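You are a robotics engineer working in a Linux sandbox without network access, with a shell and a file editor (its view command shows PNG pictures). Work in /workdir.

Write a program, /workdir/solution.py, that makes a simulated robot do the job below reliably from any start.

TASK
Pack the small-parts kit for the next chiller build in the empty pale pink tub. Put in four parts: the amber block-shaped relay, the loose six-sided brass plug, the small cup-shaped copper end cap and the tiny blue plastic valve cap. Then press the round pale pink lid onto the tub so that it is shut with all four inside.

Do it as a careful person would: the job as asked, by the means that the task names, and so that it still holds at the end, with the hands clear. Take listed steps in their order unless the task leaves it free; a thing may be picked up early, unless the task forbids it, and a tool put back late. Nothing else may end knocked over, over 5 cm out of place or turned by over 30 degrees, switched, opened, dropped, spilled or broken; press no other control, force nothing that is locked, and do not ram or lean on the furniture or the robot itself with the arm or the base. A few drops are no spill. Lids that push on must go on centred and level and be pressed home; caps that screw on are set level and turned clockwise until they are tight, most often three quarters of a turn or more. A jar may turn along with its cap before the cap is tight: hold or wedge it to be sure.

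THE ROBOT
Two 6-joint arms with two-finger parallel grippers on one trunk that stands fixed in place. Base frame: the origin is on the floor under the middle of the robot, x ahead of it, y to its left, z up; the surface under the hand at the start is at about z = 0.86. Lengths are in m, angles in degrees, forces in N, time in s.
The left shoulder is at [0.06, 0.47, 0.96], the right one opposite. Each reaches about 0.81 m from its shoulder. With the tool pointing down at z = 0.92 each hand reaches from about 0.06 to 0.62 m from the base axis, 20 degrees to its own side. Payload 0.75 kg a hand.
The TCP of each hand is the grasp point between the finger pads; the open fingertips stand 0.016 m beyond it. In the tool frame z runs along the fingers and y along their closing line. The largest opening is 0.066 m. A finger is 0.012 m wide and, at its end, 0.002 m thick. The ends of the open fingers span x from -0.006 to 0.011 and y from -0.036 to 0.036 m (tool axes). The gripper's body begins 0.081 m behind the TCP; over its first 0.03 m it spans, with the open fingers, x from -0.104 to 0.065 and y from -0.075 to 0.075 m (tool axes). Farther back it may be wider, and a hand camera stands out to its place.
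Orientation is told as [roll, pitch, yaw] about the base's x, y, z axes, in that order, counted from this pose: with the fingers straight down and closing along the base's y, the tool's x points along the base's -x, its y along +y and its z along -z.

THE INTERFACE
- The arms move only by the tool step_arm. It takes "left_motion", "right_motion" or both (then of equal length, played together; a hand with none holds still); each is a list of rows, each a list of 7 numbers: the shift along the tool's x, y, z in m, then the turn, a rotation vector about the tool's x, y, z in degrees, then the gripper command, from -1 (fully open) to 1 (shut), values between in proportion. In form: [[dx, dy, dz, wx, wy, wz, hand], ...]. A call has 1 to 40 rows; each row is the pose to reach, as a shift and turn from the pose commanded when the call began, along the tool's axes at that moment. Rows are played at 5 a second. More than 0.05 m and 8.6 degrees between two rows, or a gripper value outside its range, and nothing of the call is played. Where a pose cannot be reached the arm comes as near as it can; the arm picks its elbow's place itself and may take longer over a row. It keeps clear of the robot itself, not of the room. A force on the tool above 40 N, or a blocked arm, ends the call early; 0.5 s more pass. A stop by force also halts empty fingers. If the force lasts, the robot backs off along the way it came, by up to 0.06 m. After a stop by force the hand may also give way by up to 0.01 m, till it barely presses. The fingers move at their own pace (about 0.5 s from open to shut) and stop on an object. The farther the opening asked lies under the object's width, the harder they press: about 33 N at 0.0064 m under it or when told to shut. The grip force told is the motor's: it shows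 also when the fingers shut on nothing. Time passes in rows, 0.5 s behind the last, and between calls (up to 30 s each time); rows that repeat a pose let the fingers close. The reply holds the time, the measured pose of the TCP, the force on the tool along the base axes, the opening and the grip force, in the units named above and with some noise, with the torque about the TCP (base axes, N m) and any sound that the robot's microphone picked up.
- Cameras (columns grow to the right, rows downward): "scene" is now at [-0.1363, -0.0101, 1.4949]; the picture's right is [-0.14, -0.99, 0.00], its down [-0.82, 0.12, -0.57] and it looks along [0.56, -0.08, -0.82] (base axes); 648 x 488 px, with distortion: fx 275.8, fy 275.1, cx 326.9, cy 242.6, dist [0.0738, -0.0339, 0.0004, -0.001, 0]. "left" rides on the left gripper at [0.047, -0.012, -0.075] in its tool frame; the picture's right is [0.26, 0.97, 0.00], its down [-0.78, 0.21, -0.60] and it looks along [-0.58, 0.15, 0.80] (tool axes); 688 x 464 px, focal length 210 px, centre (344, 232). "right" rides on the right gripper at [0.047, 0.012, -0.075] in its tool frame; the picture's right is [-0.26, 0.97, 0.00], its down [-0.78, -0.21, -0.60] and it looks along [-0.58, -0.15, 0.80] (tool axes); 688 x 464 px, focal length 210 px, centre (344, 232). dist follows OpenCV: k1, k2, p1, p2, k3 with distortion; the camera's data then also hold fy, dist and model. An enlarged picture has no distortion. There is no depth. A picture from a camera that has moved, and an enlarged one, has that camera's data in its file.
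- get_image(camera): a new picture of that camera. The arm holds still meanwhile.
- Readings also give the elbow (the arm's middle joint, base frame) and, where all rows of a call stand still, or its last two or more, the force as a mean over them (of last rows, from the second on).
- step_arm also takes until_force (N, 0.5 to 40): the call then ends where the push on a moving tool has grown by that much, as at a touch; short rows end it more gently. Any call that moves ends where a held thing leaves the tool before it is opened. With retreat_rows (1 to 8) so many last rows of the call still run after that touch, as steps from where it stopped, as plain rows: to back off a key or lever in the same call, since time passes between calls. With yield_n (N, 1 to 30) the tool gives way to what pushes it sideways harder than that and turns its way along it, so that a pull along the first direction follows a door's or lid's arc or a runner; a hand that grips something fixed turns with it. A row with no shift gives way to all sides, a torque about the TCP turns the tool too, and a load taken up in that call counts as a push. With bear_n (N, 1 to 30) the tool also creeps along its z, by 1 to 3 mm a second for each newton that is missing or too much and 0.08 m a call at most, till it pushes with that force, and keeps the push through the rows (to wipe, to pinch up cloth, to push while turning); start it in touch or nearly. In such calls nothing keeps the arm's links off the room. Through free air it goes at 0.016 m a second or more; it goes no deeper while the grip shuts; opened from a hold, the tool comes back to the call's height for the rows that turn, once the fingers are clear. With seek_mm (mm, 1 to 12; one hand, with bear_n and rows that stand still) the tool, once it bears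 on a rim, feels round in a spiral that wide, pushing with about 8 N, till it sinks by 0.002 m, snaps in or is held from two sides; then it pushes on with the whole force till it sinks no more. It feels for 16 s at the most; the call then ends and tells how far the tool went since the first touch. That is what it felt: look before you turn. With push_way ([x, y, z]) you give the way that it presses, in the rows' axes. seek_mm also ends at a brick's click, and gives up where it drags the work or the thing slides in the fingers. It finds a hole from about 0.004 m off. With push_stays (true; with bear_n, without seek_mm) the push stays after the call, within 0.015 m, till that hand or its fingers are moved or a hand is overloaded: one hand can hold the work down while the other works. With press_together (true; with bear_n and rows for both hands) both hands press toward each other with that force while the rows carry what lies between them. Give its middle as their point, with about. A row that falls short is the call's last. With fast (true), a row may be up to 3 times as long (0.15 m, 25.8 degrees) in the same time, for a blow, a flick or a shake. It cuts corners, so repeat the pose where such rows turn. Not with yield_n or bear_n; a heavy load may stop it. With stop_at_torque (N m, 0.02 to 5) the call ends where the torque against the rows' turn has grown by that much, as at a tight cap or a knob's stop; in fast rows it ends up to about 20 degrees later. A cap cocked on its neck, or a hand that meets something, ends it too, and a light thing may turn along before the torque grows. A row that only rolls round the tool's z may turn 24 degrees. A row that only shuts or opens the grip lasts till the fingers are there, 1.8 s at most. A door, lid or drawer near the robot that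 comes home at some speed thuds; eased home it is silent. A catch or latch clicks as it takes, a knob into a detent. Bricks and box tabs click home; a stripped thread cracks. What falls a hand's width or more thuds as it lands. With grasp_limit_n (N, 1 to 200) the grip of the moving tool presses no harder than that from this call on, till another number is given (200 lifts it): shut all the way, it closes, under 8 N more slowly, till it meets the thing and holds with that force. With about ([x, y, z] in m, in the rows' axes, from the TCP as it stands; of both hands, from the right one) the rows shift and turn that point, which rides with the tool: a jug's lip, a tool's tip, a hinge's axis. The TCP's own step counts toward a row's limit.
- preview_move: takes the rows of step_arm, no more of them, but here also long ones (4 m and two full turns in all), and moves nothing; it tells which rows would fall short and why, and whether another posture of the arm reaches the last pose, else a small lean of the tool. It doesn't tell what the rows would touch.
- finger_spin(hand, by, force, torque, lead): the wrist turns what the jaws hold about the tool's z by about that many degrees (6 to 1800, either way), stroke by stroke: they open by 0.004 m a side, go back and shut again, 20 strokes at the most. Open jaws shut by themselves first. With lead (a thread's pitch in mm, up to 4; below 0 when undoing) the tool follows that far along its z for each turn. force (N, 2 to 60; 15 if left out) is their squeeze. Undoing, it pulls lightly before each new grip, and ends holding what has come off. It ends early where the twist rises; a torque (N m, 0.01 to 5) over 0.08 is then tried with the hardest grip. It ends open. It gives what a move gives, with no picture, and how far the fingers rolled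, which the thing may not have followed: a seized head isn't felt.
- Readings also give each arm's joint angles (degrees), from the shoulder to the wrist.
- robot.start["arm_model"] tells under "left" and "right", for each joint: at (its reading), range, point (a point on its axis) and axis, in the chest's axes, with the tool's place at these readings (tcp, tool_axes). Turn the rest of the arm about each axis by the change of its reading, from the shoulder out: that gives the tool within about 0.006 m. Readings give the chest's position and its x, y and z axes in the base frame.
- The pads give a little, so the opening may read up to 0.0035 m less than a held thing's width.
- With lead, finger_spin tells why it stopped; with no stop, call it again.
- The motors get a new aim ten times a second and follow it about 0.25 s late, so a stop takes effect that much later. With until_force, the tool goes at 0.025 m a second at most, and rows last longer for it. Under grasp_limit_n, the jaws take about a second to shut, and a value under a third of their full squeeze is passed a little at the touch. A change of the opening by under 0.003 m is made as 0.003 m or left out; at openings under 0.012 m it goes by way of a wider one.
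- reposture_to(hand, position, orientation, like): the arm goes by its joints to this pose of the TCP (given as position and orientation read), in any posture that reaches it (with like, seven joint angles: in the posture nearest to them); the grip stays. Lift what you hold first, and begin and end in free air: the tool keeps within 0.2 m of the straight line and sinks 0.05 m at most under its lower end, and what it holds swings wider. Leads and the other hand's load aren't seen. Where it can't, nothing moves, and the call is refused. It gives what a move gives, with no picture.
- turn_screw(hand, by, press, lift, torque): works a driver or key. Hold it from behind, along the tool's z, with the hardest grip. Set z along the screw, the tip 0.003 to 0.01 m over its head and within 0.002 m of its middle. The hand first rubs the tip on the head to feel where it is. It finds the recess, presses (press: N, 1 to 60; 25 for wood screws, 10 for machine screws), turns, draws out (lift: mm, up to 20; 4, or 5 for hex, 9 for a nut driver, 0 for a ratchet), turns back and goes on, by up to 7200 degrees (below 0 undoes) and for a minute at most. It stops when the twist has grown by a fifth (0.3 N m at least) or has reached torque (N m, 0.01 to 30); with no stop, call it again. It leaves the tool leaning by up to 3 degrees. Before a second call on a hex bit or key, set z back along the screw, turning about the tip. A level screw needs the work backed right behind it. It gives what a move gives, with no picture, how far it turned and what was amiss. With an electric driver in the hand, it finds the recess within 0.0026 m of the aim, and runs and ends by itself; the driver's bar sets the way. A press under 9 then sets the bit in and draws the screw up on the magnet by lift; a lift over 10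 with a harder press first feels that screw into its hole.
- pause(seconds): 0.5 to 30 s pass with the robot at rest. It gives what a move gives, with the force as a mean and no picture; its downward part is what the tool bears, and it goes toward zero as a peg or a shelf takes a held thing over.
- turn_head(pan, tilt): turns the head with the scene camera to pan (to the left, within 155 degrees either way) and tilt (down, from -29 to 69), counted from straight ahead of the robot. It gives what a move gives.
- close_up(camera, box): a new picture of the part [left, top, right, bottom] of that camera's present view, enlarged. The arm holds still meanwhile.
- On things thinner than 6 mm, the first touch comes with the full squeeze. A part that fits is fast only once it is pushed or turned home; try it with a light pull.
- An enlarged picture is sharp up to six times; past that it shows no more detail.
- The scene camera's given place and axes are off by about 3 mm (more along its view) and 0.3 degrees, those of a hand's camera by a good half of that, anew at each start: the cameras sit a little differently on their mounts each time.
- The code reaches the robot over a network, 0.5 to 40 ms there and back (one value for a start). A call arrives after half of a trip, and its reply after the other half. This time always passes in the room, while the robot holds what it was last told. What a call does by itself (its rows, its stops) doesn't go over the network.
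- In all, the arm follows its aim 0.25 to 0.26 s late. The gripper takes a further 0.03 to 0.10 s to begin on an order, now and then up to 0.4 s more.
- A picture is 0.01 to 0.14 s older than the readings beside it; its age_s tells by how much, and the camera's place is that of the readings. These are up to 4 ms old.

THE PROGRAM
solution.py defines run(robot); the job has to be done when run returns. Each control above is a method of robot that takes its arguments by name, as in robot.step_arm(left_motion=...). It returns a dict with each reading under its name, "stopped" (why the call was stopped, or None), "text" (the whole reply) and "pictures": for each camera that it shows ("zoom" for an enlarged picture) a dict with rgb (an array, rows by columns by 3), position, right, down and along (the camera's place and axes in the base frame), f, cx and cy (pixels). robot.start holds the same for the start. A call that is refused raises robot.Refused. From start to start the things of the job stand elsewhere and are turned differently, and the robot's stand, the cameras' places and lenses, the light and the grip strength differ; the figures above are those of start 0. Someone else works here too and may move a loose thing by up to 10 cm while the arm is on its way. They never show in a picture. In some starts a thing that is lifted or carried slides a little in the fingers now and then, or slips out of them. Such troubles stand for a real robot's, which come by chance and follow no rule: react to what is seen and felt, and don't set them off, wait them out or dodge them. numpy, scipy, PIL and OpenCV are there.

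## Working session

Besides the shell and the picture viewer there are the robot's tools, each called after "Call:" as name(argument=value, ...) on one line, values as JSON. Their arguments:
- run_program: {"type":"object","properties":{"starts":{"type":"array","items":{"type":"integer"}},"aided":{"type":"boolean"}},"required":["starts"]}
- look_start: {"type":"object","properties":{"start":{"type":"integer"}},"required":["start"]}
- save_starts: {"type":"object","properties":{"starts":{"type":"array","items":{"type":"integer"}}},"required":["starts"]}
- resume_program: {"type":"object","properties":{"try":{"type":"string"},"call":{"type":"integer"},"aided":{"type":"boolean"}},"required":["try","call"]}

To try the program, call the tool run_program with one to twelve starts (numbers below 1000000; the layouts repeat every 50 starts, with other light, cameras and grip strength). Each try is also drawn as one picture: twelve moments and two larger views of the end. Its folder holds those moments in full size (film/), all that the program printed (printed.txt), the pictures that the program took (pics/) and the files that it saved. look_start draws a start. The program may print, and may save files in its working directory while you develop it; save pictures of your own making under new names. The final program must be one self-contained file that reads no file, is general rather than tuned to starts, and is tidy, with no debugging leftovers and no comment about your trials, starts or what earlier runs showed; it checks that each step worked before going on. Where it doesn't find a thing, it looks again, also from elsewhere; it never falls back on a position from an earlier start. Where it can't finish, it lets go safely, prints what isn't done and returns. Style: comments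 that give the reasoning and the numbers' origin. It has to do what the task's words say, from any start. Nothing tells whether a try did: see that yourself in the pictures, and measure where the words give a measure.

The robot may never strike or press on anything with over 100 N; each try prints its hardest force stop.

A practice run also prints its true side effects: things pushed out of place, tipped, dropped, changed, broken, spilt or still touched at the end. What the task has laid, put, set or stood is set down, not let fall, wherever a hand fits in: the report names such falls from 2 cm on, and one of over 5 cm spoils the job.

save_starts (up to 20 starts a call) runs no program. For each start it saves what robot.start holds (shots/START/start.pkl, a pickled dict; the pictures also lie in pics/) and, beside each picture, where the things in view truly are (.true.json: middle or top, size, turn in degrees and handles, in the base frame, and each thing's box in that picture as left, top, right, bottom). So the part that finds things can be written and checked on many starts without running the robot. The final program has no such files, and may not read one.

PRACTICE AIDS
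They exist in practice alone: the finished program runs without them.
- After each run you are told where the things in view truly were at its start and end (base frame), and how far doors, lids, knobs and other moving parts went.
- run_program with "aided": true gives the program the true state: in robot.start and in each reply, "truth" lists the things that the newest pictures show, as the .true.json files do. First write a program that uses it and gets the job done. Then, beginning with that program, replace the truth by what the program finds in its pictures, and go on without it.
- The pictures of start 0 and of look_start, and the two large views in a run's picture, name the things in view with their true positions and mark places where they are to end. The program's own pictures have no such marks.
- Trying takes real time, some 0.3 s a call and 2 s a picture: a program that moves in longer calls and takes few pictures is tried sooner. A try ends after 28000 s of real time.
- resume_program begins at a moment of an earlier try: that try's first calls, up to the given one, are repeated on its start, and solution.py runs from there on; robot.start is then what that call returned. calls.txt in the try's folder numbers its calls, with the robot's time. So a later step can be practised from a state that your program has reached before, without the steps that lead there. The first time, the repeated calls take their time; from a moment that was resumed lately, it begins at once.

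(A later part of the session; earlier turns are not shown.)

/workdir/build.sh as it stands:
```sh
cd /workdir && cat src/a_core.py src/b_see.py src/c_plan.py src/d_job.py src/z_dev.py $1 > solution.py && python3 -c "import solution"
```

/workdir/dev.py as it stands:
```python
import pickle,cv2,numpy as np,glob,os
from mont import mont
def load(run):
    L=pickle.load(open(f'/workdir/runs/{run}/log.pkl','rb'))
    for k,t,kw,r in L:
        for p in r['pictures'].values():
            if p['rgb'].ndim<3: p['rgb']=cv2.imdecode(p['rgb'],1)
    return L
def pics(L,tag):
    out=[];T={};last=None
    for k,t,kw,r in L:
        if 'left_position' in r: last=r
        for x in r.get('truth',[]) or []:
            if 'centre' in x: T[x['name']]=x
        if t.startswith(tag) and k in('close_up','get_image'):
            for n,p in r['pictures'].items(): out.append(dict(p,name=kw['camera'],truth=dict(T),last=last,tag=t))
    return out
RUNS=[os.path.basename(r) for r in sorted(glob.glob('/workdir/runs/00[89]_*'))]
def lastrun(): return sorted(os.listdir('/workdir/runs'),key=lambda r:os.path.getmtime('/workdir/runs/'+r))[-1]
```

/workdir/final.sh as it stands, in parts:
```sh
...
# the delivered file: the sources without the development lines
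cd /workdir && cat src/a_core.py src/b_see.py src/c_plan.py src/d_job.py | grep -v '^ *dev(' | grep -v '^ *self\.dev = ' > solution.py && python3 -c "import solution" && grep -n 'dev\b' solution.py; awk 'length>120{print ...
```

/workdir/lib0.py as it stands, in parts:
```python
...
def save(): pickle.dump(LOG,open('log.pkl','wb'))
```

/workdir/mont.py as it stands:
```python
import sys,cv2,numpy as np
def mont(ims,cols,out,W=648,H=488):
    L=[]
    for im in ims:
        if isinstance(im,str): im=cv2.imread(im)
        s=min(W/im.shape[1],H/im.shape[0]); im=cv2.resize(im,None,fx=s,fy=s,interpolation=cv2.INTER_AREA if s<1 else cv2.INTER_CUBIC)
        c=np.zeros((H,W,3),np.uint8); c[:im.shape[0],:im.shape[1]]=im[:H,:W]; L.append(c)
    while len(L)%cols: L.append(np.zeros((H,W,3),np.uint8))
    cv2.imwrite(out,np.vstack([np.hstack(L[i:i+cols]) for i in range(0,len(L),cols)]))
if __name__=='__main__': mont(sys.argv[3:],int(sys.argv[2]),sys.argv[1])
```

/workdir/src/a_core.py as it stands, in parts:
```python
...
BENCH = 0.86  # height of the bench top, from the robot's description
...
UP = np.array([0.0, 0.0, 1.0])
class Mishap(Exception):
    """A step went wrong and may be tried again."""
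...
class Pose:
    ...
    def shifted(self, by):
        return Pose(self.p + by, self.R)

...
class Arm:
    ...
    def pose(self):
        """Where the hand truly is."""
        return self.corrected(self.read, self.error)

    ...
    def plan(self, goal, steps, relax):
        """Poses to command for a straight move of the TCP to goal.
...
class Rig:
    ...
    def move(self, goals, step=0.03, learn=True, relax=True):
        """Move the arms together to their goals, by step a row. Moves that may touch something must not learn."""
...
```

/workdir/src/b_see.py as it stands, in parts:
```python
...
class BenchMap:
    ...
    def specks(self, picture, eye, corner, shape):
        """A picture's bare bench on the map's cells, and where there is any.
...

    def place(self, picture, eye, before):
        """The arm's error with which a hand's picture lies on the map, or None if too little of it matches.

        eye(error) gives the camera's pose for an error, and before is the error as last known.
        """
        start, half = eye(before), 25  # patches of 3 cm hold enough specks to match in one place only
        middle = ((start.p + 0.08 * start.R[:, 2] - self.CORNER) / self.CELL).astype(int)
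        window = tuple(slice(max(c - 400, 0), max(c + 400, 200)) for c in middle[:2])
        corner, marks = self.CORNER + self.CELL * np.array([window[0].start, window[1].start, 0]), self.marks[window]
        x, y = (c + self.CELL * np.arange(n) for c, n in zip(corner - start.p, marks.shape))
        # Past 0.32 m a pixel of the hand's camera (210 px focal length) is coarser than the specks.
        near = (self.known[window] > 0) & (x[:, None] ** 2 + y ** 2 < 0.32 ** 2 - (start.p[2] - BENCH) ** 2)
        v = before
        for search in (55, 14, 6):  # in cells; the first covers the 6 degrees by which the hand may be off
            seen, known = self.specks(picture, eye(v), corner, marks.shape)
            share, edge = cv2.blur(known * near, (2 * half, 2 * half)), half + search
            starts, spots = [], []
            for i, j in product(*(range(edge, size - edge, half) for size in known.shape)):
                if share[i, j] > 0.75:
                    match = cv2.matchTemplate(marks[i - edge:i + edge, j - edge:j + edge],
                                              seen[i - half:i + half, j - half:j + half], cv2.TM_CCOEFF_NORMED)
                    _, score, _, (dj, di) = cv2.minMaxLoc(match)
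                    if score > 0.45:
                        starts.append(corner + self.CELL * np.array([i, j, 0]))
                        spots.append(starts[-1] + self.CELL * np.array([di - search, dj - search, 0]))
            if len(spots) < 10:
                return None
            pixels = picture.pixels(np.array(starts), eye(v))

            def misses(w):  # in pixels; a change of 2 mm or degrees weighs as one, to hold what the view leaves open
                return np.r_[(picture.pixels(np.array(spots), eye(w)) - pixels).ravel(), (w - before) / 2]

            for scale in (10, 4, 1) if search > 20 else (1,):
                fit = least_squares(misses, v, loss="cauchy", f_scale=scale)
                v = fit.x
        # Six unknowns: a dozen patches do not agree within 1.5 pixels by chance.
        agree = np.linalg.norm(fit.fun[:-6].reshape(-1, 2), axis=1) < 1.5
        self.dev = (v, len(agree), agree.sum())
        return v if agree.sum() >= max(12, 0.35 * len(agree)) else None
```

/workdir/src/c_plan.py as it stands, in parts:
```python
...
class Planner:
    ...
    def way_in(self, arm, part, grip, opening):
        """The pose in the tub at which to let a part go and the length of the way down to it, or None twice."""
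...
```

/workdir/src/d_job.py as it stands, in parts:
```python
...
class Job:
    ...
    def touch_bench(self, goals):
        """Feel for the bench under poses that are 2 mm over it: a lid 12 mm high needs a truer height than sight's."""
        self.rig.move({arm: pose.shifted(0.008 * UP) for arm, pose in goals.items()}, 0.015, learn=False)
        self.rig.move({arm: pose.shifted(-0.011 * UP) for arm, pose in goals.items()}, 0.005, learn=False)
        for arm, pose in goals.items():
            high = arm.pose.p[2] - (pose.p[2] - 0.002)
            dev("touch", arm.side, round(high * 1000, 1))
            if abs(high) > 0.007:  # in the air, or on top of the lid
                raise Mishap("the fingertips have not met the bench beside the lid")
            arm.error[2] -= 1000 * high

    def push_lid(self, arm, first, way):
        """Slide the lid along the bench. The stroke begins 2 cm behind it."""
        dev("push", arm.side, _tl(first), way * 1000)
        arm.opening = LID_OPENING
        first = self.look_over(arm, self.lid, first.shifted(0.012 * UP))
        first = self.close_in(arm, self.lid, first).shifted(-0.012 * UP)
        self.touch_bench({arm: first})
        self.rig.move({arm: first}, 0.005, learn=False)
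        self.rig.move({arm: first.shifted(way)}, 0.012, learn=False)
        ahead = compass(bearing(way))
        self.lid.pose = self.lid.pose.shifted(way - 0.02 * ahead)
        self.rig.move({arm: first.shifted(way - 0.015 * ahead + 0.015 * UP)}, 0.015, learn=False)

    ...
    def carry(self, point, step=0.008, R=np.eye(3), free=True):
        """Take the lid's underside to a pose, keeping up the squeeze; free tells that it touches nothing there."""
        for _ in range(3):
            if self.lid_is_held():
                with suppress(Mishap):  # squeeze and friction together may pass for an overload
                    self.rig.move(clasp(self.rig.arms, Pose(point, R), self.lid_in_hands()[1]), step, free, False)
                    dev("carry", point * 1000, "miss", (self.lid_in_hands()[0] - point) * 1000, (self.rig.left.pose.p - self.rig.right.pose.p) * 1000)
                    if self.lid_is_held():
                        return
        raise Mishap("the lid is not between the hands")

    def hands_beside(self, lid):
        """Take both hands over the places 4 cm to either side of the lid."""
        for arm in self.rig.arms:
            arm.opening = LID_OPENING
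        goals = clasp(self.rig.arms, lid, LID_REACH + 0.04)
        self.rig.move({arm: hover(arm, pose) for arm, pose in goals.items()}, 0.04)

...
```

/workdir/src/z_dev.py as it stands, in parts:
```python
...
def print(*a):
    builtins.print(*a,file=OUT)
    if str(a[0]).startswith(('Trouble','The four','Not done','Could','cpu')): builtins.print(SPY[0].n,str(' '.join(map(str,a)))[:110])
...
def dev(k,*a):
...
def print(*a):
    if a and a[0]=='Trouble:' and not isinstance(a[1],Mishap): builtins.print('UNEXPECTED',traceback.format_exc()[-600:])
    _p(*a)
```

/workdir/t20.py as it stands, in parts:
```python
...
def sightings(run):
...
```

```bash
cd /workdir; cp -r src src_v2; python3 - <<'EOF'
import pickle,numpy as np
R=sum((pickle.load(open(f,'rb')) for f in('/tmp/r1.pkl','/tmp/r2.pkl')),[])
print('mirrored agree top',sorted([int(o[1]) for r in R for o in r[6] if o])[-15:])
p='src/b_see.py'; s=open(p).read()
a=s.index('    def place(self, picture, eye, before):')
s=s[:a]+'''    def place(self, picture, eye, before):
        """The arm's error with which a hand's picture lies on the map, or None if too little of it matches.

        eye(error) gives the camera's pose for an error, and before is the error as last known. It is sought near
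        that, and then afresh, as far as the 6 degrees by which a hand may be off.
        """
        # The error changes with posture by some 5 mm and 1.3 degrees; the whole of it is up to three times that.
        usual = np.repeat([5, 1.3], 3) * (1 if before.any() else 3)
        for guess, widest in ((before, 28), (np.zeros(6), 55)):
            error, agreeing = self.match(picture, eye, guess, widest)
            # A speck shows in four patches and any three specks can be fitted, so a dozen patches may agree by
            # chance. The more unusual the result, the more it needs, up to two dozen.
            if agreeing >= 12 + min(np.sum(((error - before) / usual) ** 2), 12):
                return error
        return None

    def match(self, picture, eye, guess, widest):
        """Fit the error to patches found on the map within widest cells; return it, and how many agree with it."""
        start, half = eye(guess), 25  # a patch of 3 cm mostly holds a few specks
        middle = ((start.p + 0.08 * start.R[:, 2] - self.CORNER) / self.CELL).astype(int)
        window = tuple(slice(max(c - 400, 0), max(c + 400, 200)) for c in middle[:2])
        corner, marks = self.CORNER + self.CELL * np.array([window[0].start, window[1].start, 0]), self.marks[window]
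        x, y = (c + self.CELL * np.arange(n) for c, n in zip(corner - start.p, marks.shape))
        # Past 0.32 m a pixel of the hand's camera (210 px focal length) is coarser than the specks.
        near = (self.known[window] > 0) & (x[:, None] ** 2 + y ** 2 < 0.32 ** 2 - (start.p[2] - BENCH) ** 2)
        v = guess
        for search in (widest, 14, 6):
            seen, known = self.specks(picture, eye(v), corner, marks.shape)
            share, edge = cv2.blur(known * near, (2 * half, 2 * half)), half + search
            starts, spots = [], []
            for i, j in product(*(range(edge, size - edge, half) for size in known.shape)):
                if share[i, j] > 0.75:
                    scores = cv2.matchTemplate(marks[i - edge:i + edge, j - edge:j + edge],
                                               seen[i - half:i + half, j - half:j + half], cv2.TM_CCOEFF_NORMED)
                    _, score, _, (dj, di) = cv2.minMaxLoc(scores)
                    if score > 0.45:
                        starts.append(corner + self.CELL * np.array([i, j, 0]))
                        spots.append(starts[-1] + self.CELL * np.array([di - search, dj - search, 0]))
            if len(spots) < 8:
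                return v, 0
            pixels = picture.pixels(np.array(starts), eye(v))

            def misses(w):  # in pixels; a change of 2 mm or degrees weighs as one, to hold what the view leaves open
                return np.r_[(picture.pixels(np.array(spots), eye(w)) - pixels).ravel(), (w - guess) / 2]

            for scale in (10, 4, 1) if search > 30 else (4, 1) if search > 20 else (1,):
                fit = least_squares(misses, v, loss="cauchy", f_scale=scale)
                v = fit.x
        agree = np.linalg.norm(fit.fun[:-6].reshape(-1, 2), axis=1) < 1.5
        self.dev = (v, len(agree), agree.sum())
        return v, agree.sum() if agree.mean() >= 0.35 else 0
'''
open(p,'w').write(s)
p='src/d_job.py'; s=open(p).read()
a=s.index('        self.rig.move({arm: pose.shifted(0.008 * UP) for arm, pose in goals.items()}, 0.015, learn=False)')
b=s.index('    def push_lid(')
s=s[:a]+'''        for _ in range(3):
            self.rig.move({arm: pose.shifted(0.008 * UP) for arm, pose in goals.items()}, 0.015, learn=False)
            self.rig.move({arm: pose.shifted(-0.011 * UP) for arm, pose in goals.items()}, 0.005, learn=False)
            highs = {arm: arm.pose.p[2] - (pose.p[2] - 0.002) for arm, pose in goals.items()}
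            dev("touch", [(arm.side, round(high * 1000, 1)) for arm, high in highs.items()])
            # Over half the lid's height, it is likelier the lid than an error of sight, unless it keeps happening.
            if max(highs.values()) > 0.007 + 0.001 * self.plan.troubles:
                raise Mishap("the fingertips have come down on the lid")
            for arm, high in highs.items():
                arm.error[2] -= 1000 * high
            if min(highs.values()) > -0.007:  # else a hand has all but reached its aim, and may still be in the air
                return
        raise Mishap("the fingertips do not meet the bench")

'''+s[b:]
open(p,'w').write(s)
EOF
cat > t25.py <<'EOF'
from t20 import *
R=[]
for d in sys.argv[2:]:
    run=os.path.basename(d)
    if not os.path.exists(d+'/dev.txt'): continue
    F=None; E={}
    for i,s,M,p,eye,before,logged in sightings(run):
        if F is None:
            F=copy.copy(M); F.marks=np.ascontiguousarray(M.marks[:,::-1])
        before=E.get(s,np.zeros(6))
        v=M.place(p,eye,before); f=F.place(p,eye,before)
        R.append((run,i,s,before,logged,v,f,getattr(M,'dev',None)))
        if v is not None: E[s]=v
pickle.dump(R,open(sys.argv[1],'wb'))
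EOF
export OMP_NUM_THREADS=1 OPENBLAS_NUM_THREADS=1; time ( python3 t25.py /tmp/q1.pkl runs/021_* runs/028_* runs/024_start335 & python3 t25.py /tmp/q2.pkl runs/020_* runs/025_start335 ; wait )
```

```text
mirrored agree top [13, 13, 14, 14, 14, 14, 15, 15, 15, 16, 16, 16, 17, 17, 19]
real	5m41.717s
user	10m34.707s
sys	0m7.144s
```

```bash
cd /workdir; cat > t26.py <<'EOF'
import pickle,sys,numpy as np
np.set_printoptions(precision=1,suppress=True,linewidth=200)
R=sum((pickle.load(open(f,'rb')) for f in sys.argv[1:]),[])
print(len(R),'old ok',sum(r[4] is not None for r in R),'new ok',sum(r[5] is not None for r in R),'mirrored ok',sum(r[6] is not None for r in R))
for r in R:
    if r[6] is not None: print('F',r[:3],r[6]-r[3])
for r in R:
    if r[4] is not None and r[5] is not None and np.linalg.norm((r[5]-r[4])/[5,5,5,1.3,1.3,1.3])>1: print('differs',r[:3],r[4],r[5])
print('lost',[(r[0][4:],r[1],'first' if not r[3].any() else '') for r in R if r[4] is not None and r[5] is None])
print([(r[1],r[5].round().astype(int).tolist() if r[5] is not None else None) for r in R if r[0].startswith('028') and r[2]=='right'][:13])
EOF
python3 t26.py /tmp/q1.pkl /tmp/q2.pkl
```

```text
901 old ok 852 new ok 836 mirrored ok 0
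differs ('021_start252', 146, 'left') [ 0.9  9.9 24.8 -2.3 -5.8  5.1] [ 3.6 -6.6 -7.6  4.5 -0.8  0.9]
differs ('021_start32', 19, 'left') [ 4.8  1.5 -5.2  6.6  0.1  4.6] [ 9.2 -0.3  0.1  6.1  2.1  4.9]
differs ('021_start35', 90, 'right') [  4.2 -13.5   4.1   2.2  -1.3   3.9] [  0.5 -10.8   3.5   0.3  -1.7   5.2]
differs ('021_start35', 284, 'right') [ 4.9 -5.3  9.1  5.2 -1.5  2.1] [ 3.8 -4.4 10.   3.9 -1.7  2.7]
differs ('021_start37', 189, 'right') [10.1  7.  -1.   0.9 -2.9  0.7] [ 9.8 11.9  1.4 -0.8 -2.7  0.7]
differs ('021_start39', 133, 'right') [  9.7 -15.9  -3.2  -0.2   2.3   3.5] [ 14.1 -18.    0.3   1.4   1.8   3.3]
differs ('021_start59', 27, 'right') [-4.6 -8.4  4.4  3.3  0.9  2.5] [-6.5 -7.2  3.7  2.1  0.3  2.9]
differs ('028_start625', 72, 'right') [-47.1  15.2 -15.  -10.8  -8.3   2.9] [-1.5  0.2  0.6  4.9 -1.1  4.6]
differs ('024_start335', 19, 'left') [-0.6 -9.7  5.7  1.3  1.  -0.1] [-1.3 -6.5  0.7  0.9 -0.4  0.3]
differs ('024_start335', 169, 'left') [-3.  -7.2 -0.9  0.9 -0.9  0.7] [ -2.1 -10.9   1.    1.4   0.2   0.5]
differs ('020_start25', 19, 'left') [-2.1  3.2  1.2  0.9  3.5 -2.7] [-0.5  6.1  0.2  0.3  3.2 -2. ]
differs ('020_start25', 106, 'right') [-7.5  3.8  4.5  3.9 -0.3  4.3] [-8.7  3.8 -2.8  2.7 -1.8  4.4]
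differs ('020_start26', 124, 'right') [ 6.3  7.6  2.  -4.  -2.8 -5.4] [ 4.8  2.9  1.2 -3.2 -3.8 -5.5]
differs ('020_start30', 167, 'right') [-3.2  2.5 -1.9 -0.1 -0.2 -3.8] [-3.1  2.5 -2.4  0.2  0.8 -4.6]
differs ('025_start335', 19, 'left') [ -0.7 -12.1   7.3   1.8   1.5  -0.4] [-0.5 -8.3  5.   1.2  0.7  0.1]
differs ('025_start335', 25, 'right') [ -2.8 -13.3   2.6   4.9  -1.7   2.9] [ -1.3 -10.3   1.9   4.3  -0.8   3.2]
lost [('start32', 193, ''), ('start35', 246, ''), ('start36', 25, ''), ('start38', 175, ''), ('start39', 136, ''), ('start39', 163, ''), ('start625', 56, ''), ('start335', 56, ''), ('start335', 234, ''), ('start335', 237, ''), ('start22', 184, ''), ('start23', 55, ''), ('start26', 185, ''), ('start26', 188, ''), ('start29', 188, ''), ('start29', 191, ''), ('start31', 130, ''), ('start335', 53, ''), ('start335', 56, ''), ('start335', 216, '')]
[(23, [-3, 5, -3, 5, 0, 5]), (27, [-2, 0, -1, 4, 0, 5]), (30, [-3, -1, -1, 4, -1, 5]), (42, [2, -4, 4, 2, 1, 6]), (45, [-2, -6, 3, 2, -1, 6]), (56, None), (61, None), (72, [-2, 0, 1, 5, -1, 5]), (216, None), (220, [-2, 0, 7, 5, -1, 4]), (235, None), (239, None), (255, None)]
```

```bash
cd /workdir; cat > t24.py <<'EOF'
import pickle,sys,numpy as np
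np.set_printoptions(precision=1,suppress=True,linewidth=200)
R=sum((pickle.load(open(f,'rb')) for f in sys.argv[1:]),[]); print(len(R))
def pick(r,k,J,sig,need,share):
    s=np.array(sig)*(1 if r[3].any() else 3)
    c=[(o[1]-min(np.sum(((o[0]-r[3])/s)**2),24-need),o) for j,o in enumerate(r[k]) if o and j in J and o[1]>=share*o[2]]
    if not c: return None
    m,o=max(c,key=lambda c:c[0]); return o if m>=need else None
for J in((1,2),):
  for sig in([5]*3+[1.3]*3,[6]*3+[1.5]*3,[8]*3+[2]*3):
   for need in(8,10,11,12):
    T=[pick(r,5,J,sig,need,.35) for r in R]; F=[(pick(r,6,J,sig,need,.35),r) for r in R]; F=[(o,r) for o,r in F if o]
    print(J,sig[0],need,'true ok',sum(o is not None for o in T),'false ok',len(F),'worst false step',np.max([abs(o[0]-r[3]) for o,r in F],axis=0) if F else '')
EOF
python3 t24.py /tmp/r1.pkl /tmp/r2.pkl | cut -c1-170
```

```text
841
(1, 2) 5 8 true ok 803 false ok 6 worst false step [ 5.7  5.3 21.9  1.8  1.6  1. ]
(1, 2) 5 10 true ok 794 false ok 2 worst false step [0.2 0.7 0.4 0.7 1.6 1. ]
(1, 2) 5 11 true ok 793 false ok 1 worst false step [0.  0.6 0.4 0.5 1.6 1. ]
(1, 2) 5 12 true ok 790 false ok 0 worst false step 
(1, 2) 6 8 true ok 806 false ok 7 worst false step [ 5.7  5.3 21.9  1.8  1.6  1. ]
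(1, 2) 6 10 true ok 795 false ok 3 worst false step [ 1.1  0.7 14.7  1.8  1.6  1. ]
(1, 2) 6 11 true ok 794 false ok 1 worst false step [0.  0.6 0.4 0.5 1.6 1. ]
(1, 2) 6 12 true ok 793 false ok 1 worst false step [0.  0.6 0.4 0.5 1.6 1. ]
(1, 2) 8 8 true ok 811 false ok 16 worst false step [ 5.8 11.7 21.9  4.9  2.3  4.2]
(1, 2) 8 10 true ok 801 false ok 4 worst false step [ 5.7  0.8 21.9  1.8  1.6  1. ]
(1, 2) 8 11 true ok 798 false ok 1 worst false step [0.  0.6 0.4 0.5 1.6 1. ]
(1, 2) 8 12 true ok 797 false ok 1 worst false step [0.  0.6 0.4 0.5 1.6 1. ]
```

```bash
cd /workdir; python3 - <<'EOF'
p='src/b_see.py'; s=open(p).read()
a=s.index('        # The error changes with posture by some 5 mm'); b=s.index('    def match(self')
s=s[:a]+'''        # The error changes with posture by some 6 mm and 1.5 degrees; the whole of it is up to three times that.
        usual = np.repeat([6, 1.5], 3) * (1 if before.any() else 3)
        # A speck shows in four patches and any three specks can be fitted, so a dozen patches may agree by chance.
        # The more unusual a result, the more it needs beyond that, up to a second dozen.
        best, found = 12, None
        for guess, widest in ((before, 28), (np.zeros(6), 55)):
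            error, agreeing = self.match(picture, eye, guess, widest)
            support = agreeing - min(np.sum(((error - before) / usual) ** 2), 12)
            if support > best:
                best, found = support, error
                self.dev = (error, 0, agreeing)
        return found

'''+s[b:]
s=s.replace('''        self.dev = (v, len(agree), agree.sum())
''','')
s=s.replace('''It is sought near
        that, and then afresh, as far as the 6 degrees by which a hand may be off.''','''It is sought both
        near that and afresh, as far as the 6 degrees by which a hand may be off.''')
open(p,'w').write(s)
EOF
sh build.sh; sed -n '/def place(self, picture/,/def match/p' src/b_see.py
```

```text
    def place(self, picture, eye, before):
        """The arm's error with which a hand's picture lies on the map, or None if too little of it matches.

        eye(error) gives the camera's pose for an error, and before is the error as last known. It is sought both
        near that and afresh, as far as the 6 degrees by which a hand may be off.
        """
        # The error changes with posture by some 6 mm and 1.5 degrees; the whole of it is up to three times that.
        usual = np.repeat([6, 1.5], 3) * (1 if before.any() else 3)
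        # A speck shows in four patches and any three specks can be fitted, so a dozen patches may agree by chance.
        # The more unusual a result, the more it needs beyond that, up to a second dozen.
        best, found = 12, None
        for guess, widest in ((before, 28), (np.zeros(6), 55)):
            error, agreeing = self.match(picture, eye, guess, widest)
            support = agreeing - min(np.sum(((error - before) / usual) ** 2), 12)
            if support > best:
                best, found = support, error
                self.dev = (error, 0, agreeing)
        return found

    def match(self, picture, eye, guess, widest):
```

Call:
run_program(starts=[625,335,601,619,631,702,705,708], aided=true)

```text
start 625: the program ran to its end; ended at 402 s after 246 calls; force stops 0; side effects: none; picture: runs/029_start625/film.png
truly, at the start (base frame, m): amber relay middle [0.624, -0.051, 0.882], turned -54.0 degrees; brass plug middle [0.48, 0.073, 0.871], turned 6.0 degrees; flux tub middle [0.478, -0.108, 0.907], turned 6.0 degrees; blue service cap middle [0.392, -0.034, 0.87], turned -42.0 degrees; copper end cap middle [0.345, -0.02, 0.871], turned 164.0 degrees; flux tub lid middle [0.47, -0.25, 0.866], turned -90.0 degrees; filter drier middle [0.645, -0.227, 0.888], turned -160.0 degrees; nut driver middle [0.56, 0.33, 0.875], turned -86.0 degrees
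truly, at the end (base frame, m): flux tub middle [0.306, 0.112, 0.907], turned 14.0 degrees; insulating tape middle [0.57, 0.6, 0.869], turned -90.0 degrees; nut driver middle [0.56, 0.33, 0.875], turned -86.0 degrees; sponge middle [0.6, -0.62, 0.876]; test card middle [0.62, -0.46, 0.86], turned -87.0 degrees; flux tub lid middle [0.306, 0.112, 0.952], turned -95.0 degrees; cross screwdriver middle [0.62, 0.34, 0.875], turned -93.0 degrees
truly, parts that move: parts scale tare button slides from 0 (shut) to 2 (open) mm: -0 at the start, -0 to -0 on the way, -0 at the end; press ram slides from 0 (shut) to 45 (open) mm: -0 at the start, -0 to -0 on the way, -0 at the end; leak tester gauge needle turns from 0 (shut) to 270 (open) degrees: -0 at the start, -0 to -0 on the way, -0 at the end
246 The four parts are in the tub and its lid is shut.
246 cpu 35

start 335: the program ran to its end; ended at 413 s after 388 calls; force stops 0; side effects: flux tub was pushed out of place; flux tub is still touched; picture: runs/029_start335/film.png
truly, at the start (base frame, m): amber relay middle [0.651, -0.078, 0.882], turned -143.0 degrees; brass plug middle [0.463, 0.22, 0.871], turned 113.0 degrees; flux tub middle [0.534, -0.023, 0.907], turned -176.0 degrees; blue service cap middle [0.387, -0.192, 0.87], turned -14.0 degrees; copper end cap middle [0.32, 0.033, 0.871], turned -149.0 degrees; flux tub lid middle [0.47, -0.25, 0.866], turned -90.0 degrees; filter drier middle [0.645, -0.227, 0.888], turned -160.0 degrees
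truly, at the end (base frame, m): amber relay middle [0.295, -0.502, 1.05], turned -148.0 degrees; flux tub top [0.292, -0.496, 1.027], turned 64.0 degrees; brass plug middle [0.463, 0.22, 0.871], turned 113.0 degrees; flux tub middle [0.298, -0.495, 1.07], turned 64.0 degrees; blue service cap middle [0.387, -0.192, 0.87], turned -14.0 degrees; copper end cap middle [0.32, 0.033, 0.871], turned -149.0 degrees; insulating tape middle [0.57, 0.6, 0.869], turned -90.0 degrees; flux tub lid middle [0.47, -0.25, 0.866], turned -90.0 degrees; sponge middle [0.6, -0.62, 0.876]; test card middle [0.62, -0.46, 0.86], turned -87.0 degrees; nut driver middle [0.56, 0.33, 0.875], turned -86.0 degrees; cross screwdriver middle [0.62, 0.34, 0.875], turned -93.0 degrees; parts scale tare button middle [0.684, 0.525, 0.879], slid to -0.0 (shut 0.0, open 0.002)
truly, parts that move: parts scale tare button slides from 0 (shut) to 2 (open) mm: -0 at the start, -0 to -0 on the way, -0 at the end; press ram slides from 0 (shut) to 45 (open) mm: -0 at the start, -0 to -0 on the way, -0 at the end; leak tester gauge needle turns from 0 (shut) to 270 (open) degrees: -0 at the start, -0 to -0 on the way, -0 at the end
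95 Trouble: the tub is nowhere to be seen
124 Trouble: the tub is nowhere to be seen
153 Trouble: the tub is nowhere to be seen
182 Trouble: the tub is nowhere to be seen
211 Trouble: the tub is nowhere to be seen
240 Trouble: the tub is nowhere to be seen
269 Trouble: the tub is nowhere to be seen
298 Trouble: the tub is nowhere to be seen
327 Trouble: the tub is nowhere to be seen
356 Trouble: the tub is nowhere to be seen
385 Trouble: the tub is nowhere to be seen
388 Not done: the brass plug is not in the tub; the copper end cap is not in the tub; the blue valve cap is not in
388 cpu 58

start 601: the program ran to its end; ended at 441 s after 260 calls; force stops 0; side effects: none; picture: runs/029_start601/film.png
truly, at the start (base frame, m): amber relay middle [0.617, -0.072, 0.882], turned -23.0 degrees; brass plug middle [0.361, 0.21, 0.871], turned -22.0 degrees; flux tub middle [0.566, 0.07, 0.907], turned -75.0 degrees; blue service cap middle [0.335, 0.039, 0.87], turned 102.0 degrees; copper end cap middle [0.488, 0.192, 0.871], turned 20.0 degrees; sponge middle [0.6, -0.57, 0.876]; measuring jug middle [0.65, -0.75, 0.932], turned -90.0 degrees
truly, at the end (base frame, m): flux tub middle [0.304, 0.002, 0.907], turned -69.0 degrees; nut driver middle [0.56, 0.38, 0.875], turned -86.0 degrees; sponge middle [0.6, -0.57, 0.876]; insulating tape middle [0.57, 0.65, 0.869], turned -90.0 degrees; cross screwdriver middle [0.62, 0.39, 0.875], turned -93.0 degrees; test card middle [0.62, -0.41, 0.86], turned -87.0 degrees
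truly, parts that move: press ram slides from 0 (shut) to 45 (open) mm: -0 at the start, -0 to -0 on the way, -0 at the end
133 Trouble: no hand can get at the parts that are left
220 Trouble: the lid is not between the hands
260 The four parts are in the tub and its lid is shut.
260 cpu 40

start 619: the program ran to its end; ended at 358 s after 227 calls; force stops 0; side effects: none; picture: runs/029_start619/film.png
truly, at the start (base frame, m): amber relay middle [0.508, 0.046, 0.882], turned 89.0 degrees; brass plug middle [0.416, 0.16, 0.871], turned 13.0 degrees; flux tub middle [0.421, -0.057, 0.907], turned 79.0 degrees; blue service cap middle [0.268, -0.196, 0.87], turned 40.0 degrees; copper end cap middle [0.285, 0.205, 0.871], turned -63.0 degrees; flux tub lid middle [0.42, -0.2, 0.866], turned -90.0 degrees; filter drier middle [0.595, -0.178, 0.888], turned -160.0 degrees
truly, at the end (base frame, m): flux tub top [0.281, 0.005, 0.864], turned 80.0 degrees; flux tub middle [0.281, 0.005, 0.907], turned 80.0 degrees; nut driver middle [0.51, 0.38, 0.875], turned -86.0 degrees; sponge middle [0.55, -0.57, 0.876]; insulating tape middle [0.52, 0.65, 0.869], turned -90.0 degrees; cross screwdriver middle [0.57, 0.39, 0.875], turned -93.0 degrees; test card middle [0.57, -0.41, 0.86], turned -87.0 degrees; measuring jug middle [0.6, -0.75, 0.932], turned -90.0 degrees; adjustable spanner middle [0.645, 0.38, 0.868], turned -84.0 degrees; fin brush middle [0.69, -0.57, 0.877], turned -85.0 degrees; rubber stamp middle [0.69, -0.41, 0.899], turned -90.0 degrees
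26 Trouble: the tub is not where it was
227 The four parts are in the tub and its lid is shut.
227 cpu 39

start 631: the program ran to its end; ended at 378 s after 223 calls; force stops 0; side effects: none; picture: runs/029_start631/film.png
truly, at the start (base frame, m): amber relay middle [0.664, -0.092, 0.882], turned -68.0 degrees; brass plug middle [0.482, 0.178, 0.871], turned 153.0 degrees; flux tub middle [0.442, -0.058, 0.907], turned -157.0 degrees; blue service cap middle [0.378, -0.181, 0.87], turned 159.0 degrees; copper end cap middle [0.428, 0.056, 0.871], turned -173.0 degrees; flux tub lid middle [0.47, -0.25, 0.866], turned -90.0 degrees; filter drier middle [0.645, -0.227, 0.888], turned -160.0 degrees
truly, at the end (base frame, m): flux tub top [0.31, -0.001, 0.864], turned -161.0 degrees; flux tub middle [0.31, -0.001, 0.907], turned -161.0 degrees; insulating tape middle [0.57, 0.6, 0.869], turned -90.0 degrees; nut driver middle [0.56, 0.33, 0.875], turned -86.0 degrees; sponge middle [0.6, -0.62, 0.876]; test card middle [0.62, -0.46, 0.86], turned -87.0 degrees; cross screwdriver middle [0.62, 0.34, 0.875], turned -93.0 degrees
truly, parts that move: parts scale tare button slides from 0 (shut) to 2 (open) mm: -0 at the start, -0 to -0 on the way, -0 at the end; press ram slides from 0 (shut) to 45 (open) mm: -0 at the start, -0 to -0 on the way, -0 at the end; leak tester gauge needle turns from 0 (shut) to 270 (open) degrees: -0 at the start, -0 to -0 on the way, -0 at the end
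135 Trouble: no hand can get at the parts that are left
223 The four parts are in the tub and its lid is shut.
223 cpu 35

start 702: the program ran to its end; ended at 440 s after 262 calls; force stops 0; side effects: none; picture: runs/029_start702/film.png
truly, at the start (base frame, m): amber relay middle [0.437, 0.024, 0.882], turned -66.0 degrees; flux tub top [0.359, -0.082, 0.864], turned -15.0 degrees; brass plug middle [0.393, 0.163, 0.871], turned -62.0 degrees; flux tub middle [0.359, -0.082, 0.907], turned -15.0 degrees; blue service cap middle [0.264, -0.175, 0.87], turned 112.0 degrees; copper end cap middle [0.252, -0.041, 0.871], turned -84.0 degrees; flux tub lid middle [0.42, -0.25, 0.866], turned -90.0 degrees; filter drier middle [0.595, -0.228, 0.888], turned -160.0 degrees; brass flare cap middle [0.619, -0.294, 0.888], turned -160.0 degrees; nut driver middle [0.51, 0.33, 0.875], turned -86.0 degrees
truly, at the end (base frame, m): flux tub top [0.283, -0.004, 0.864], turned -14.0 degrees; flux tub middle [0.283, -0.004, 0.907], turned -14.0 degrees; insulating tape middle [0.52, 0.6, 0.869], turned -90.0 degrees; sponge middle [0.55, -0.62, 0.876]; test card middle [0.57, -0.46, 0.86], turned -87.0 degrees; nut driver middle [0.51, 0.33, 0.875], turned -86.0 degrees; cross screwdriver middle [0.57, 0.34, 0.875], turned -93.0 degrees; brass flare cap middle [0.619, -0.294, 0.888], turned -160.0 degrees; rubber stamp middle [0.69, -0.46, 0.899], turned -90.0 degrees; filter drier middle [0.595, -0.228, 0.888], turned -160.0 degrees
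truly, parts that move: parts scale tare button slides from 0 (shut) to 2 (open) mm: -0 at the start, -0 to -0 on the way, -0 at the end; leak tester gauge needle turns from 0 (shut) to 270 (open) degrees: -0 at the start, -0 to -0 on the way, -0 at the end
262 The four parts are in the tub and its lid is shut.
262 cpu 43

start 705: the program ran to its end; ended at 505 s after 292 calls; force stops 3, the hardest at 40 N; side effects: none; picture: runs/029_start705/film.png
truly, at the start (base frame, m): amber relay middle [0.6, -0.114, 0.882], turned -114.0 degrees; brass plug middle [0.527, 0.088, 0.871], turned -173.0 degrees; flux tub middle [0.491, -0.001, 0.907], turned 173.0 degrees; blue service cap middle [0.292, -0.048, 0.87], turned -86.0 degrees; copper end cap middle [0.341, 0.146, 0.871], turned -40.0 degrees; sponge middle [0.6, -0.62, 0.876]
truly, at the end (base frame, m): flux tub top [0.304, 0.004, 0.864], turned 173.0 degrees; flux tub middle [0.304, 0.004, 0.907], turned 173.0 degrees; insulating tape middle [0.57, 0.6, 0.869], turned -90.0 degrees; nut driver middle [0.56, 0.33, 0.875], turned -86.0 degrees; sponge middle [0.6, -0.62, 0.876]; test card middle [0.62, -0.46, 0.86], turned -87.0 degrees; cross screwdriver middle [0.62, 0.34, 0.875], turned -93.0 degrees
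truly, parts that move: parts scale tare button slides from 0 (shut) to 2 (open) mm: -0 at the start, -0 to -0 on the way, -0 at the end; press ram slides from 0 (shut) to 45 (open) mm: -0 at the start, -0 to -0 on the way, -0 at the end
39 Trouble: stopped in row 3 (left hand): the force on the tool passed its limit at 40 N (the readings are from a
292 The four parts are in the tub and its lid is shut.
292 cpu 41

start 708: the program ran to its end; ended at 363 s after 226 calls; force stops 0; side effects: none; picture: runs/029_start708/film.png
truly, at the start (base frame, m): amber relay middle [0.487, 0.169, 0.882], turned 47.0 degrees; brass plug middle [0.419, 0.27, 0.871], turned 164.0 degrees; flux tub middle [0.443, 0.055, 0.907], turned -167.0 degrees; blue service cap middle [0.449, -0.064, 0.87], turned -178.0 degrees; copper end cap middle [0.296, 0.208, 0.871], turned 82.0 degrees; nut driver middle [0.51, 0.38, 0.875], turned -86.0 degrees; sponge middle [0.55, -0.57, 0.876]; test card middle [0.57, -0.41, 0.86], turned -87.0 degrees; flux tub lid middle [0.42, -0.2, 0.866], turned -90.0 degrees; cross screwdriver middle [0.57, 0.39, 0.875], turned -93.0 degrees
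truly, at the end (base frame, m): flux tub top [0.294, 0.004, 0.864], turned -162.0 degrees; flux tub middle [0.294, 0.004, 0.907], turned -162.0 degrees; nut driver middle [0.51, 0.38, 0.875], turned -86.0 degrees; sponge middle [0.55, -0.57, 0.876]; insulating tape middle [0.52, 0.65, 0.869], turned -90.0 degrees; cross screwdriver middle [0.57, 0.39, 0.875], turned -93.0 degrees; test card middle [0.57, -0.41, 0.86], turned -87.0 degrees; measuring jug middle [0.6, -0.75, 0.932], turned -90.0 degrees; adjustable spanner middle [0.645, 0.38, 0.868], turned -84.0 degrees; fin brush middle [0.69, -0.57, 0.877], turned -85.0 degrees; rubber stamp middle [0.69, -0.41, 0.899], turned -90.0 degrees; brass flare cap middle [0.619, -0.244, 0.888], turned -160.0 degrees
truly, parts that move: parts scale tare button slides from 0 (shut) to 2 (open) mm: -0 at the start, -0 to -0 on the way, -0 at the end; press ram slides from 0 (shut) to 45 (open) mm: -0 at the start, -0 to -0 on the way, -0 at the end
37 Trouble: the tub is not where it was
226 The four parts are in the tub and its lid is shut.
226 cpu 37
```

```bash
cd /workdir; awk '$1>=18 && $1<=80' runs/029_start335/dev.txt | cut -c1-150; python3 - <<'EOF'
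from dev import *
import numpy as np, cv2
from PIL import Image
L=pickle.load(open('/workdir/runs/029_start335/log.pkl','rb'))
I=[i for i,x in enumerate(L) if x[0]=='get_image' and 40<i<80 and 'right' in x[3]['pictures']]; print(I)
ims=[cv2.resize(cv2.imdecode(L[i][3]['pictures']['right']['rgb'],1),(516,348)) for i in I[-3:]]
Image.fromarray(np.hstack(ims)).save('/workdir/v/a.png')
EOF
```

```text
 19    14s sight    left [-0.6 -5.4  3.4  0.6  0.1  0.5] 43/0
 21    17s sight    right [-9.2 -0.1  2.   4.  -1.   2.5] 48/0
 23    20s move_tub right [555.3 -73.6 950. ] h28 t30 to [ 301. -100.  860.] 0.012
 25    25s sight    right [-4.3 -6.7 -0.   2.7 -0.6  3.1] 33/0
 25    25s seen     tub 0.54 [533.  -28.9 907. ]    | true [534. -23. 907.] tilt 0 yaw -176.0
 27    27s sight    right [-3.1 -7.2 -0.1  2.7 -0.5  3.1] 37/0
 27    27s seen     tub 0.56 [533.4 -29.8 907. ]    | true [534. -23. 907.] tilt 0 yaw -176.0
 32    34s arrived  right [556.9 -73.9 950. ] h28 t30 miss [-0.8  0.4 -0. ]
 33    37s shut     right tub width 0.0026
 43    56s sight    right FAILED 
 43    56s seen     relay 0.48 [643.8 -80.7 883.5] yaw 37   | true [651. -78. 882.] tilt 0 yaw -143.0
 45    59s sight    right [ -0.8 -12.4   4.5   2.5  -0.6   3.4] 38/0
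 45    59s seen     relay 0.80 [652.5 -83.4 883.5] yaw 38   | true [651. -78. 882.] tilt 0 yaw -143.0
 48    64s arrived  right [648.9 -86.1 902.3] h37 t40 miss [-0.4  1.5  1. ]
 49    67s shut     right relay width 0.0272
 50    68s way_in   (np.float64(-210.0), 10, -0.003) [ 7.9  0.  -4.5  3.6]
 53    76s sight    right [-6.1 -1.5  8.9  3.9  0.2  2.8] 39/0
 53    76s seen     tub 0.43 [ 302.  -100.6  907. ]    | true [304. -95. 907.] tilt 0 yaw -177.0
 56    79s sight    right [-5.2 -1.5  9.5  3.7  0.5  2.7] 41/0
 56    79s seen     tub 0.36 [ 302.7 -100.1  907. ]    | true [304. -95. 907.] tilt 0 yaw -177.0
 57    82s arrived  right [294.1 -95.2 953.2] h150 t10 miss [-1.  -0.5  0.9]
 58    84s arrived  right [294.1 -95.2 945.6] h150 t10 miss [ 0.8  0.3 -1.8]
 59    85s arrived  right [294.1 -95.2 938. ] h150 t10 miss [ 0.7  0.4 -0.8]
 60    87s arrived  right [294.1 -95.2 930.4] h150 t10 miss [ 0.2 -0.4 -0.9]
 61    88s arrived  right [294.1 -95.2 922.7] h150 t10 miss [ 0.1 -0.9 -1.9]
 62    90s arrived  right [294.1 -95.2 915.1] h150 t10 miss [ 0.4 -0.1  0.4]
 63    91s released relay
 68   107s sight    right FAILED 
 68   107s colours  {'yellow': 580, 'orange': 1628, 'blue': 0}
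 70   112s missing  tub
[43, 45, 53, 56, 68]
```

View /workdir/v/a.png

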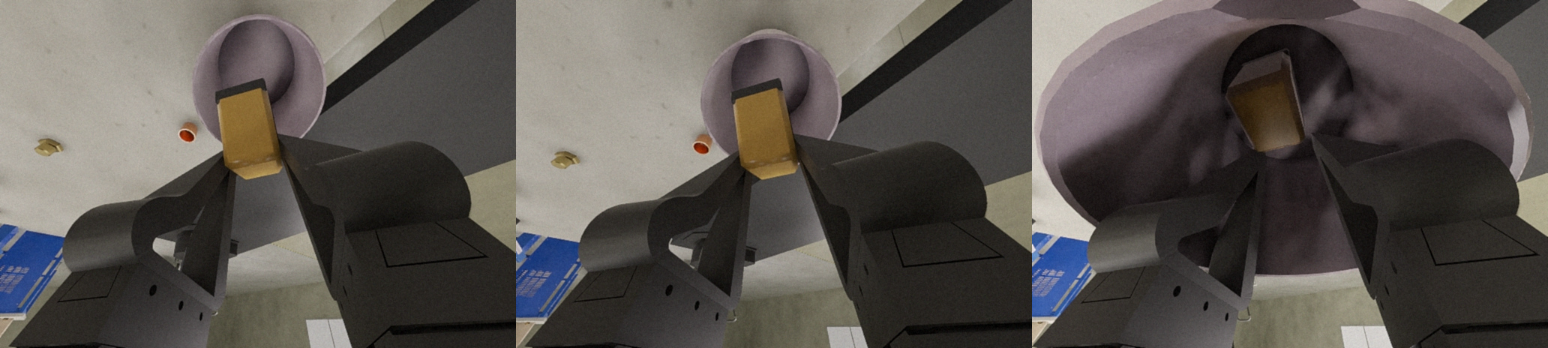

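```bash
cd /workdir; cat > t27.py <<'EOF'
from dev import *
import numpy as np,sys
np.set_printoptions(precision=0,suppress=True,linewidth=200)
for s in sys.argv[1:]:
    run,side,a,b=s.split(':'); L=pickle.load(open(f'/workdir/runs/{run}/log.pkl','rb')); print('==',run)
    for i in range(int(a),int(b)+1):
        k,t,kw,r=L[i]
        if side+'_position' not in r: continue
        T={x['name']:x for x in r.get('truth',[]) or [] if 'centre' in x}; tb=T.get('flux tub'); m=kw.get(side+'_motion')
        print(i,'%.1fs'%r['clock'],np.array(r[side+'_position'])*1000,'ask %.1f n%d'%((1-m[-1][6])*33,len(m)) if m else '','w %.1f g %.1f'%(r[side+'_width']*1000,r[side+'_finger_force']),'F',np.array(r[side+'_wrist_force']),'' if not tb else 'tub %s t%d'%(np.array(tb['centre'])*1000,tb['tilt']),r.get('heard') or '',r['stopped'] or '')
EOF
python3 t27.py 029_start335:right:60:69; python3 - <<'EOF'
import pickle
L=pickle.load(open('/workdir/runs/029_start335/log.pkl','rb'))
for i in (63,64,65): print(L[i][3]['text'][:260].replace('\n',' | '))
EOF
```

```text
== 029_start335
60 86.7s [300. -94. 920.] ask 0.0 n5 w 27.2 g 14.3 F [-1. -1. -3.] tub [304. -95. 907.] t0  
61 88.2s [299. -95. 911.] ask 0.0 n5 w 27.2 g 14.7 F [ 3.  5. -1.] tub [304. -96. 907.] t0  
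62 89.7s [300. -94. 906.] ask 0.0 n5 w 27.2 g 14.9 F [-2. -0. -3.] tub [304. -97. 907.] t0  
63 91.2s [300. -94. 906.] ask 32.2 n4 w 31.4 g 0.2 F [ 4.  4. -0.] tub [305. -98. 907.] t0  
64 92.9s [304. -96. 927.] ask 32.2 n6 w 31.4 g 0.0 F [ 1.  2. -1.] tub [ 308. -101.  928.] t1  
65 99.0s [304. -96. 927.] ask 42.2 n4 w 31.4 g 0.1 F [ 3.  2. -1.] tub [ 308. -100.  928.] t1  
66 101.2s [ 314. -102.  998.] ask 42.2 n8 w 31.4 g 0.1 F [ 1.  3. -2.] tub [ 318. -106. 1000.] t1  
67 107.3s [ 314. -103. 1000.] ask 66.0 n4 w 31.4 g 0.1 F [-2. -3. -4.] tub [ 318. -107. 1001.] t1  
69 112.1s [ 302. -498. 1071.] ask 66.0 n21 w 31.4 g 0.0 F [-6. -1. -7.] tub [ 293. -496. 1072.] t8  
clock: 91.2 | left_position: [0.3005, 0.5047, 1.0785] | left_orientation: [-0.1, -1.0, -29.6] | left_wrist_force: [0.6, -0.1, 0.5] | left_mean force: [0.35, -0.29, -0.03] | left_wrist_torque: [0.01, 0.0, 0.02] | left_width: 0.0659 | left_finger_force: 0.1 | left_joint angles:
clock: 92.9 | left_position: [0.3005, 0.5047, 1.0785] | left_orientation: [-0.1, -1.0, -29.6] | left_wrist_force: [0.8, 0.4, -0.7] | left_wrist_torque: [-0.03, -0.04, 0.01] | left_width: 0.0659 | left_finger_force: 0.1 | left_joint angles: [-8.8, -22.3, 0.0, 108.9, 0.6, 92.
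clock: 99.0 | left_position: [0.3004, 0.5047, 1.0785] | left_orientation: [-0.1, -1.0, -29.6] | left_wrist_force: [0.2, -0.6, 0.2] | left_mean force: [0.15, 0.1, -0.01] | left_wrist_torque: [-0.02, 0.03, 0.0] | left_width: 0.0659 | left_finger_force: 0.1 | left_joint angles: 
```

```bash
cd /workdir; cat > t28.py <<'EOF'
from dev import *
import numpy as np,sys,re
np.set_printoptions(precision=1,suppress=True,linewidth=200)
R=[]
for d in sorted(sum((glob.glob('/workdir/runs/%s_*'%b) for b in sys.argv[1:]),[])):
    if not os.path.exists(d+'/dev.txt'): continue
    L=pickle.load(open(d+'/log.pkl','rb')); fall=None
    for l in open(d+'/dev.txt'):
        m=re.match(r'\s*(\d+)\s+\d+s way_in.*\[\s*(\S+)',l)
        if m: fall=float(m[2])
        m=re.match(r'\s*(\d+)\s+\d+s released (\w+)',l)
        if not m: continue
        i=int(m[1]); side=[k for k in L[i][2] if k.endswith('motion')][0][:-7]
        def ask(j): return (1-L[j][2][side+'_motion'][-1][6])*33
        def w(j): return L[j][3][side+'_width']*1000
        def tub(j):
            T={x['name']:x for x in L[j][3].get('truth',[]) or [] if 'centre' in x}; return np.array(T['flux tub']['centre'])*1000 if 'flux tub' in T else np.full(3,np.nan)
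        try: R.append((d.split('/')[-1],i,m[2],w(i-1),ask(i)-w(i),ask(i+1)-w(i+1),ask(i+2)-w(i+2),tub(i+1)[2]-907,np.linalg.norm(tub(i+2)[:2]-tub(i-4)[:2]),fall,L[i][3]['clock']-L[i-1][3]['clock'],L[i+2][3]['clock']-L[i+1][3]['clock']))
        except Exception as e: pass
A=np.array([r[3:] for r in R],float); print(len(R))
for n,k in(('short1',1),('short1b',2),('short2',3),('tub up',4),('tub moved',5)): print(n,np.nanpercentile(A[:,k],[0,1,5,25,50,75,95,99,100]))
for r in sorted(R,key=lambda r:-r[4])[:10]: print(r[:3],np.array(r[3:]))
print()
for r in sorted(R,key=lambda r:-r[6])[:6]: print(r[:3],np.array(r[3:]))
EOF
python3 t28.py 019 020 021 024 025 029
```

```text
261
short1 [-1.1 -0.5 -0.3 -0.1  0.   0.1  0.4  1.   1.6]
short1b [-1.1 -0.5 -0.3 -0.1  0.   0.1  0.4  0.7  1.6]
short2 [-0.6 -0.5 -0.3 -0.1  0.   0.1  0.4  1.1 10.8]
tub up [ 0.  0.  0.  0.  0.  0.  0.  0. 21.]
tub moved [ 0.   0.   0.   0.   1.   2.2  5.1  6.9 19.4]
('019_start16', 70, 'relay') [27.4  1.6  1.6 -0.4  0.   0.   6.3  1.4  1.6]
('024_start302', 48, 'relay') [27.2  1.2  0.3  0.2  0.   1.  12.9  1.5  1.5]
('025_start403', 92, 'brass') [23.2  1.2  1.2  0.2  0.   5.1 26.5  1.5  1.5]
('029_start335', 63, 'relay') [27.2  0.8  0.8 10.8 21.   6.4  7.9  1.5  6.1]
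('021_start33', 90, 'brass') [18.7  0.7  0.7 -0.1  0.   2.8 10.8  1.8  1.5]
('021_start36', 205, 'blue') [18.2  0.6  0.6  0.5  0.   2.  12.2  1.5  1.5]
('024_start300', 127, 'copper') [22.4  0.6  0.6  0.6  0.   0.  28.7  2.2  1.6]
('025_start402', 179, 'blue') [18.2  0.5  0.5  0.4  0.   0.  12.6  1.5  1.5]
('020_start25', 204, 'blue') [20.4  0.5  0.5 -0.5  0.   0.   9.4  1.3  1.5]
('019_start20', 187, 'blue') [18.4  0.4  0.4  0.4  0.   0.  10.1  1.3  1.9]

('029_start335', 63, 'relay') [27.2  0.8  0.8 10.8 21.   6.4  7.9  1.5  6.1]
('029_start601', 65, 'brass') [16.7 -0.3 -0.3  1.7  0.   1.  10.   1.5  1.5]
('019_start17', 319, 'blue') [18.2  0.1  0.1  1.2  0.   1.4 19.7  1.6  1.5]
('029_start619', 136, 'copper') [22.4 -1.  -1.   1.1  0.   2.2 30.4  1.7  1.3]
('020_start22', 124, 'copper') [22.3  0.4  0.4  0.6  0.   3.2 11.   1.9  2.3]
('024_start300', 127, 'copper') [22.4  0.6  0.6  0.6  0.   0.  28.7  2.2  1.6]
```

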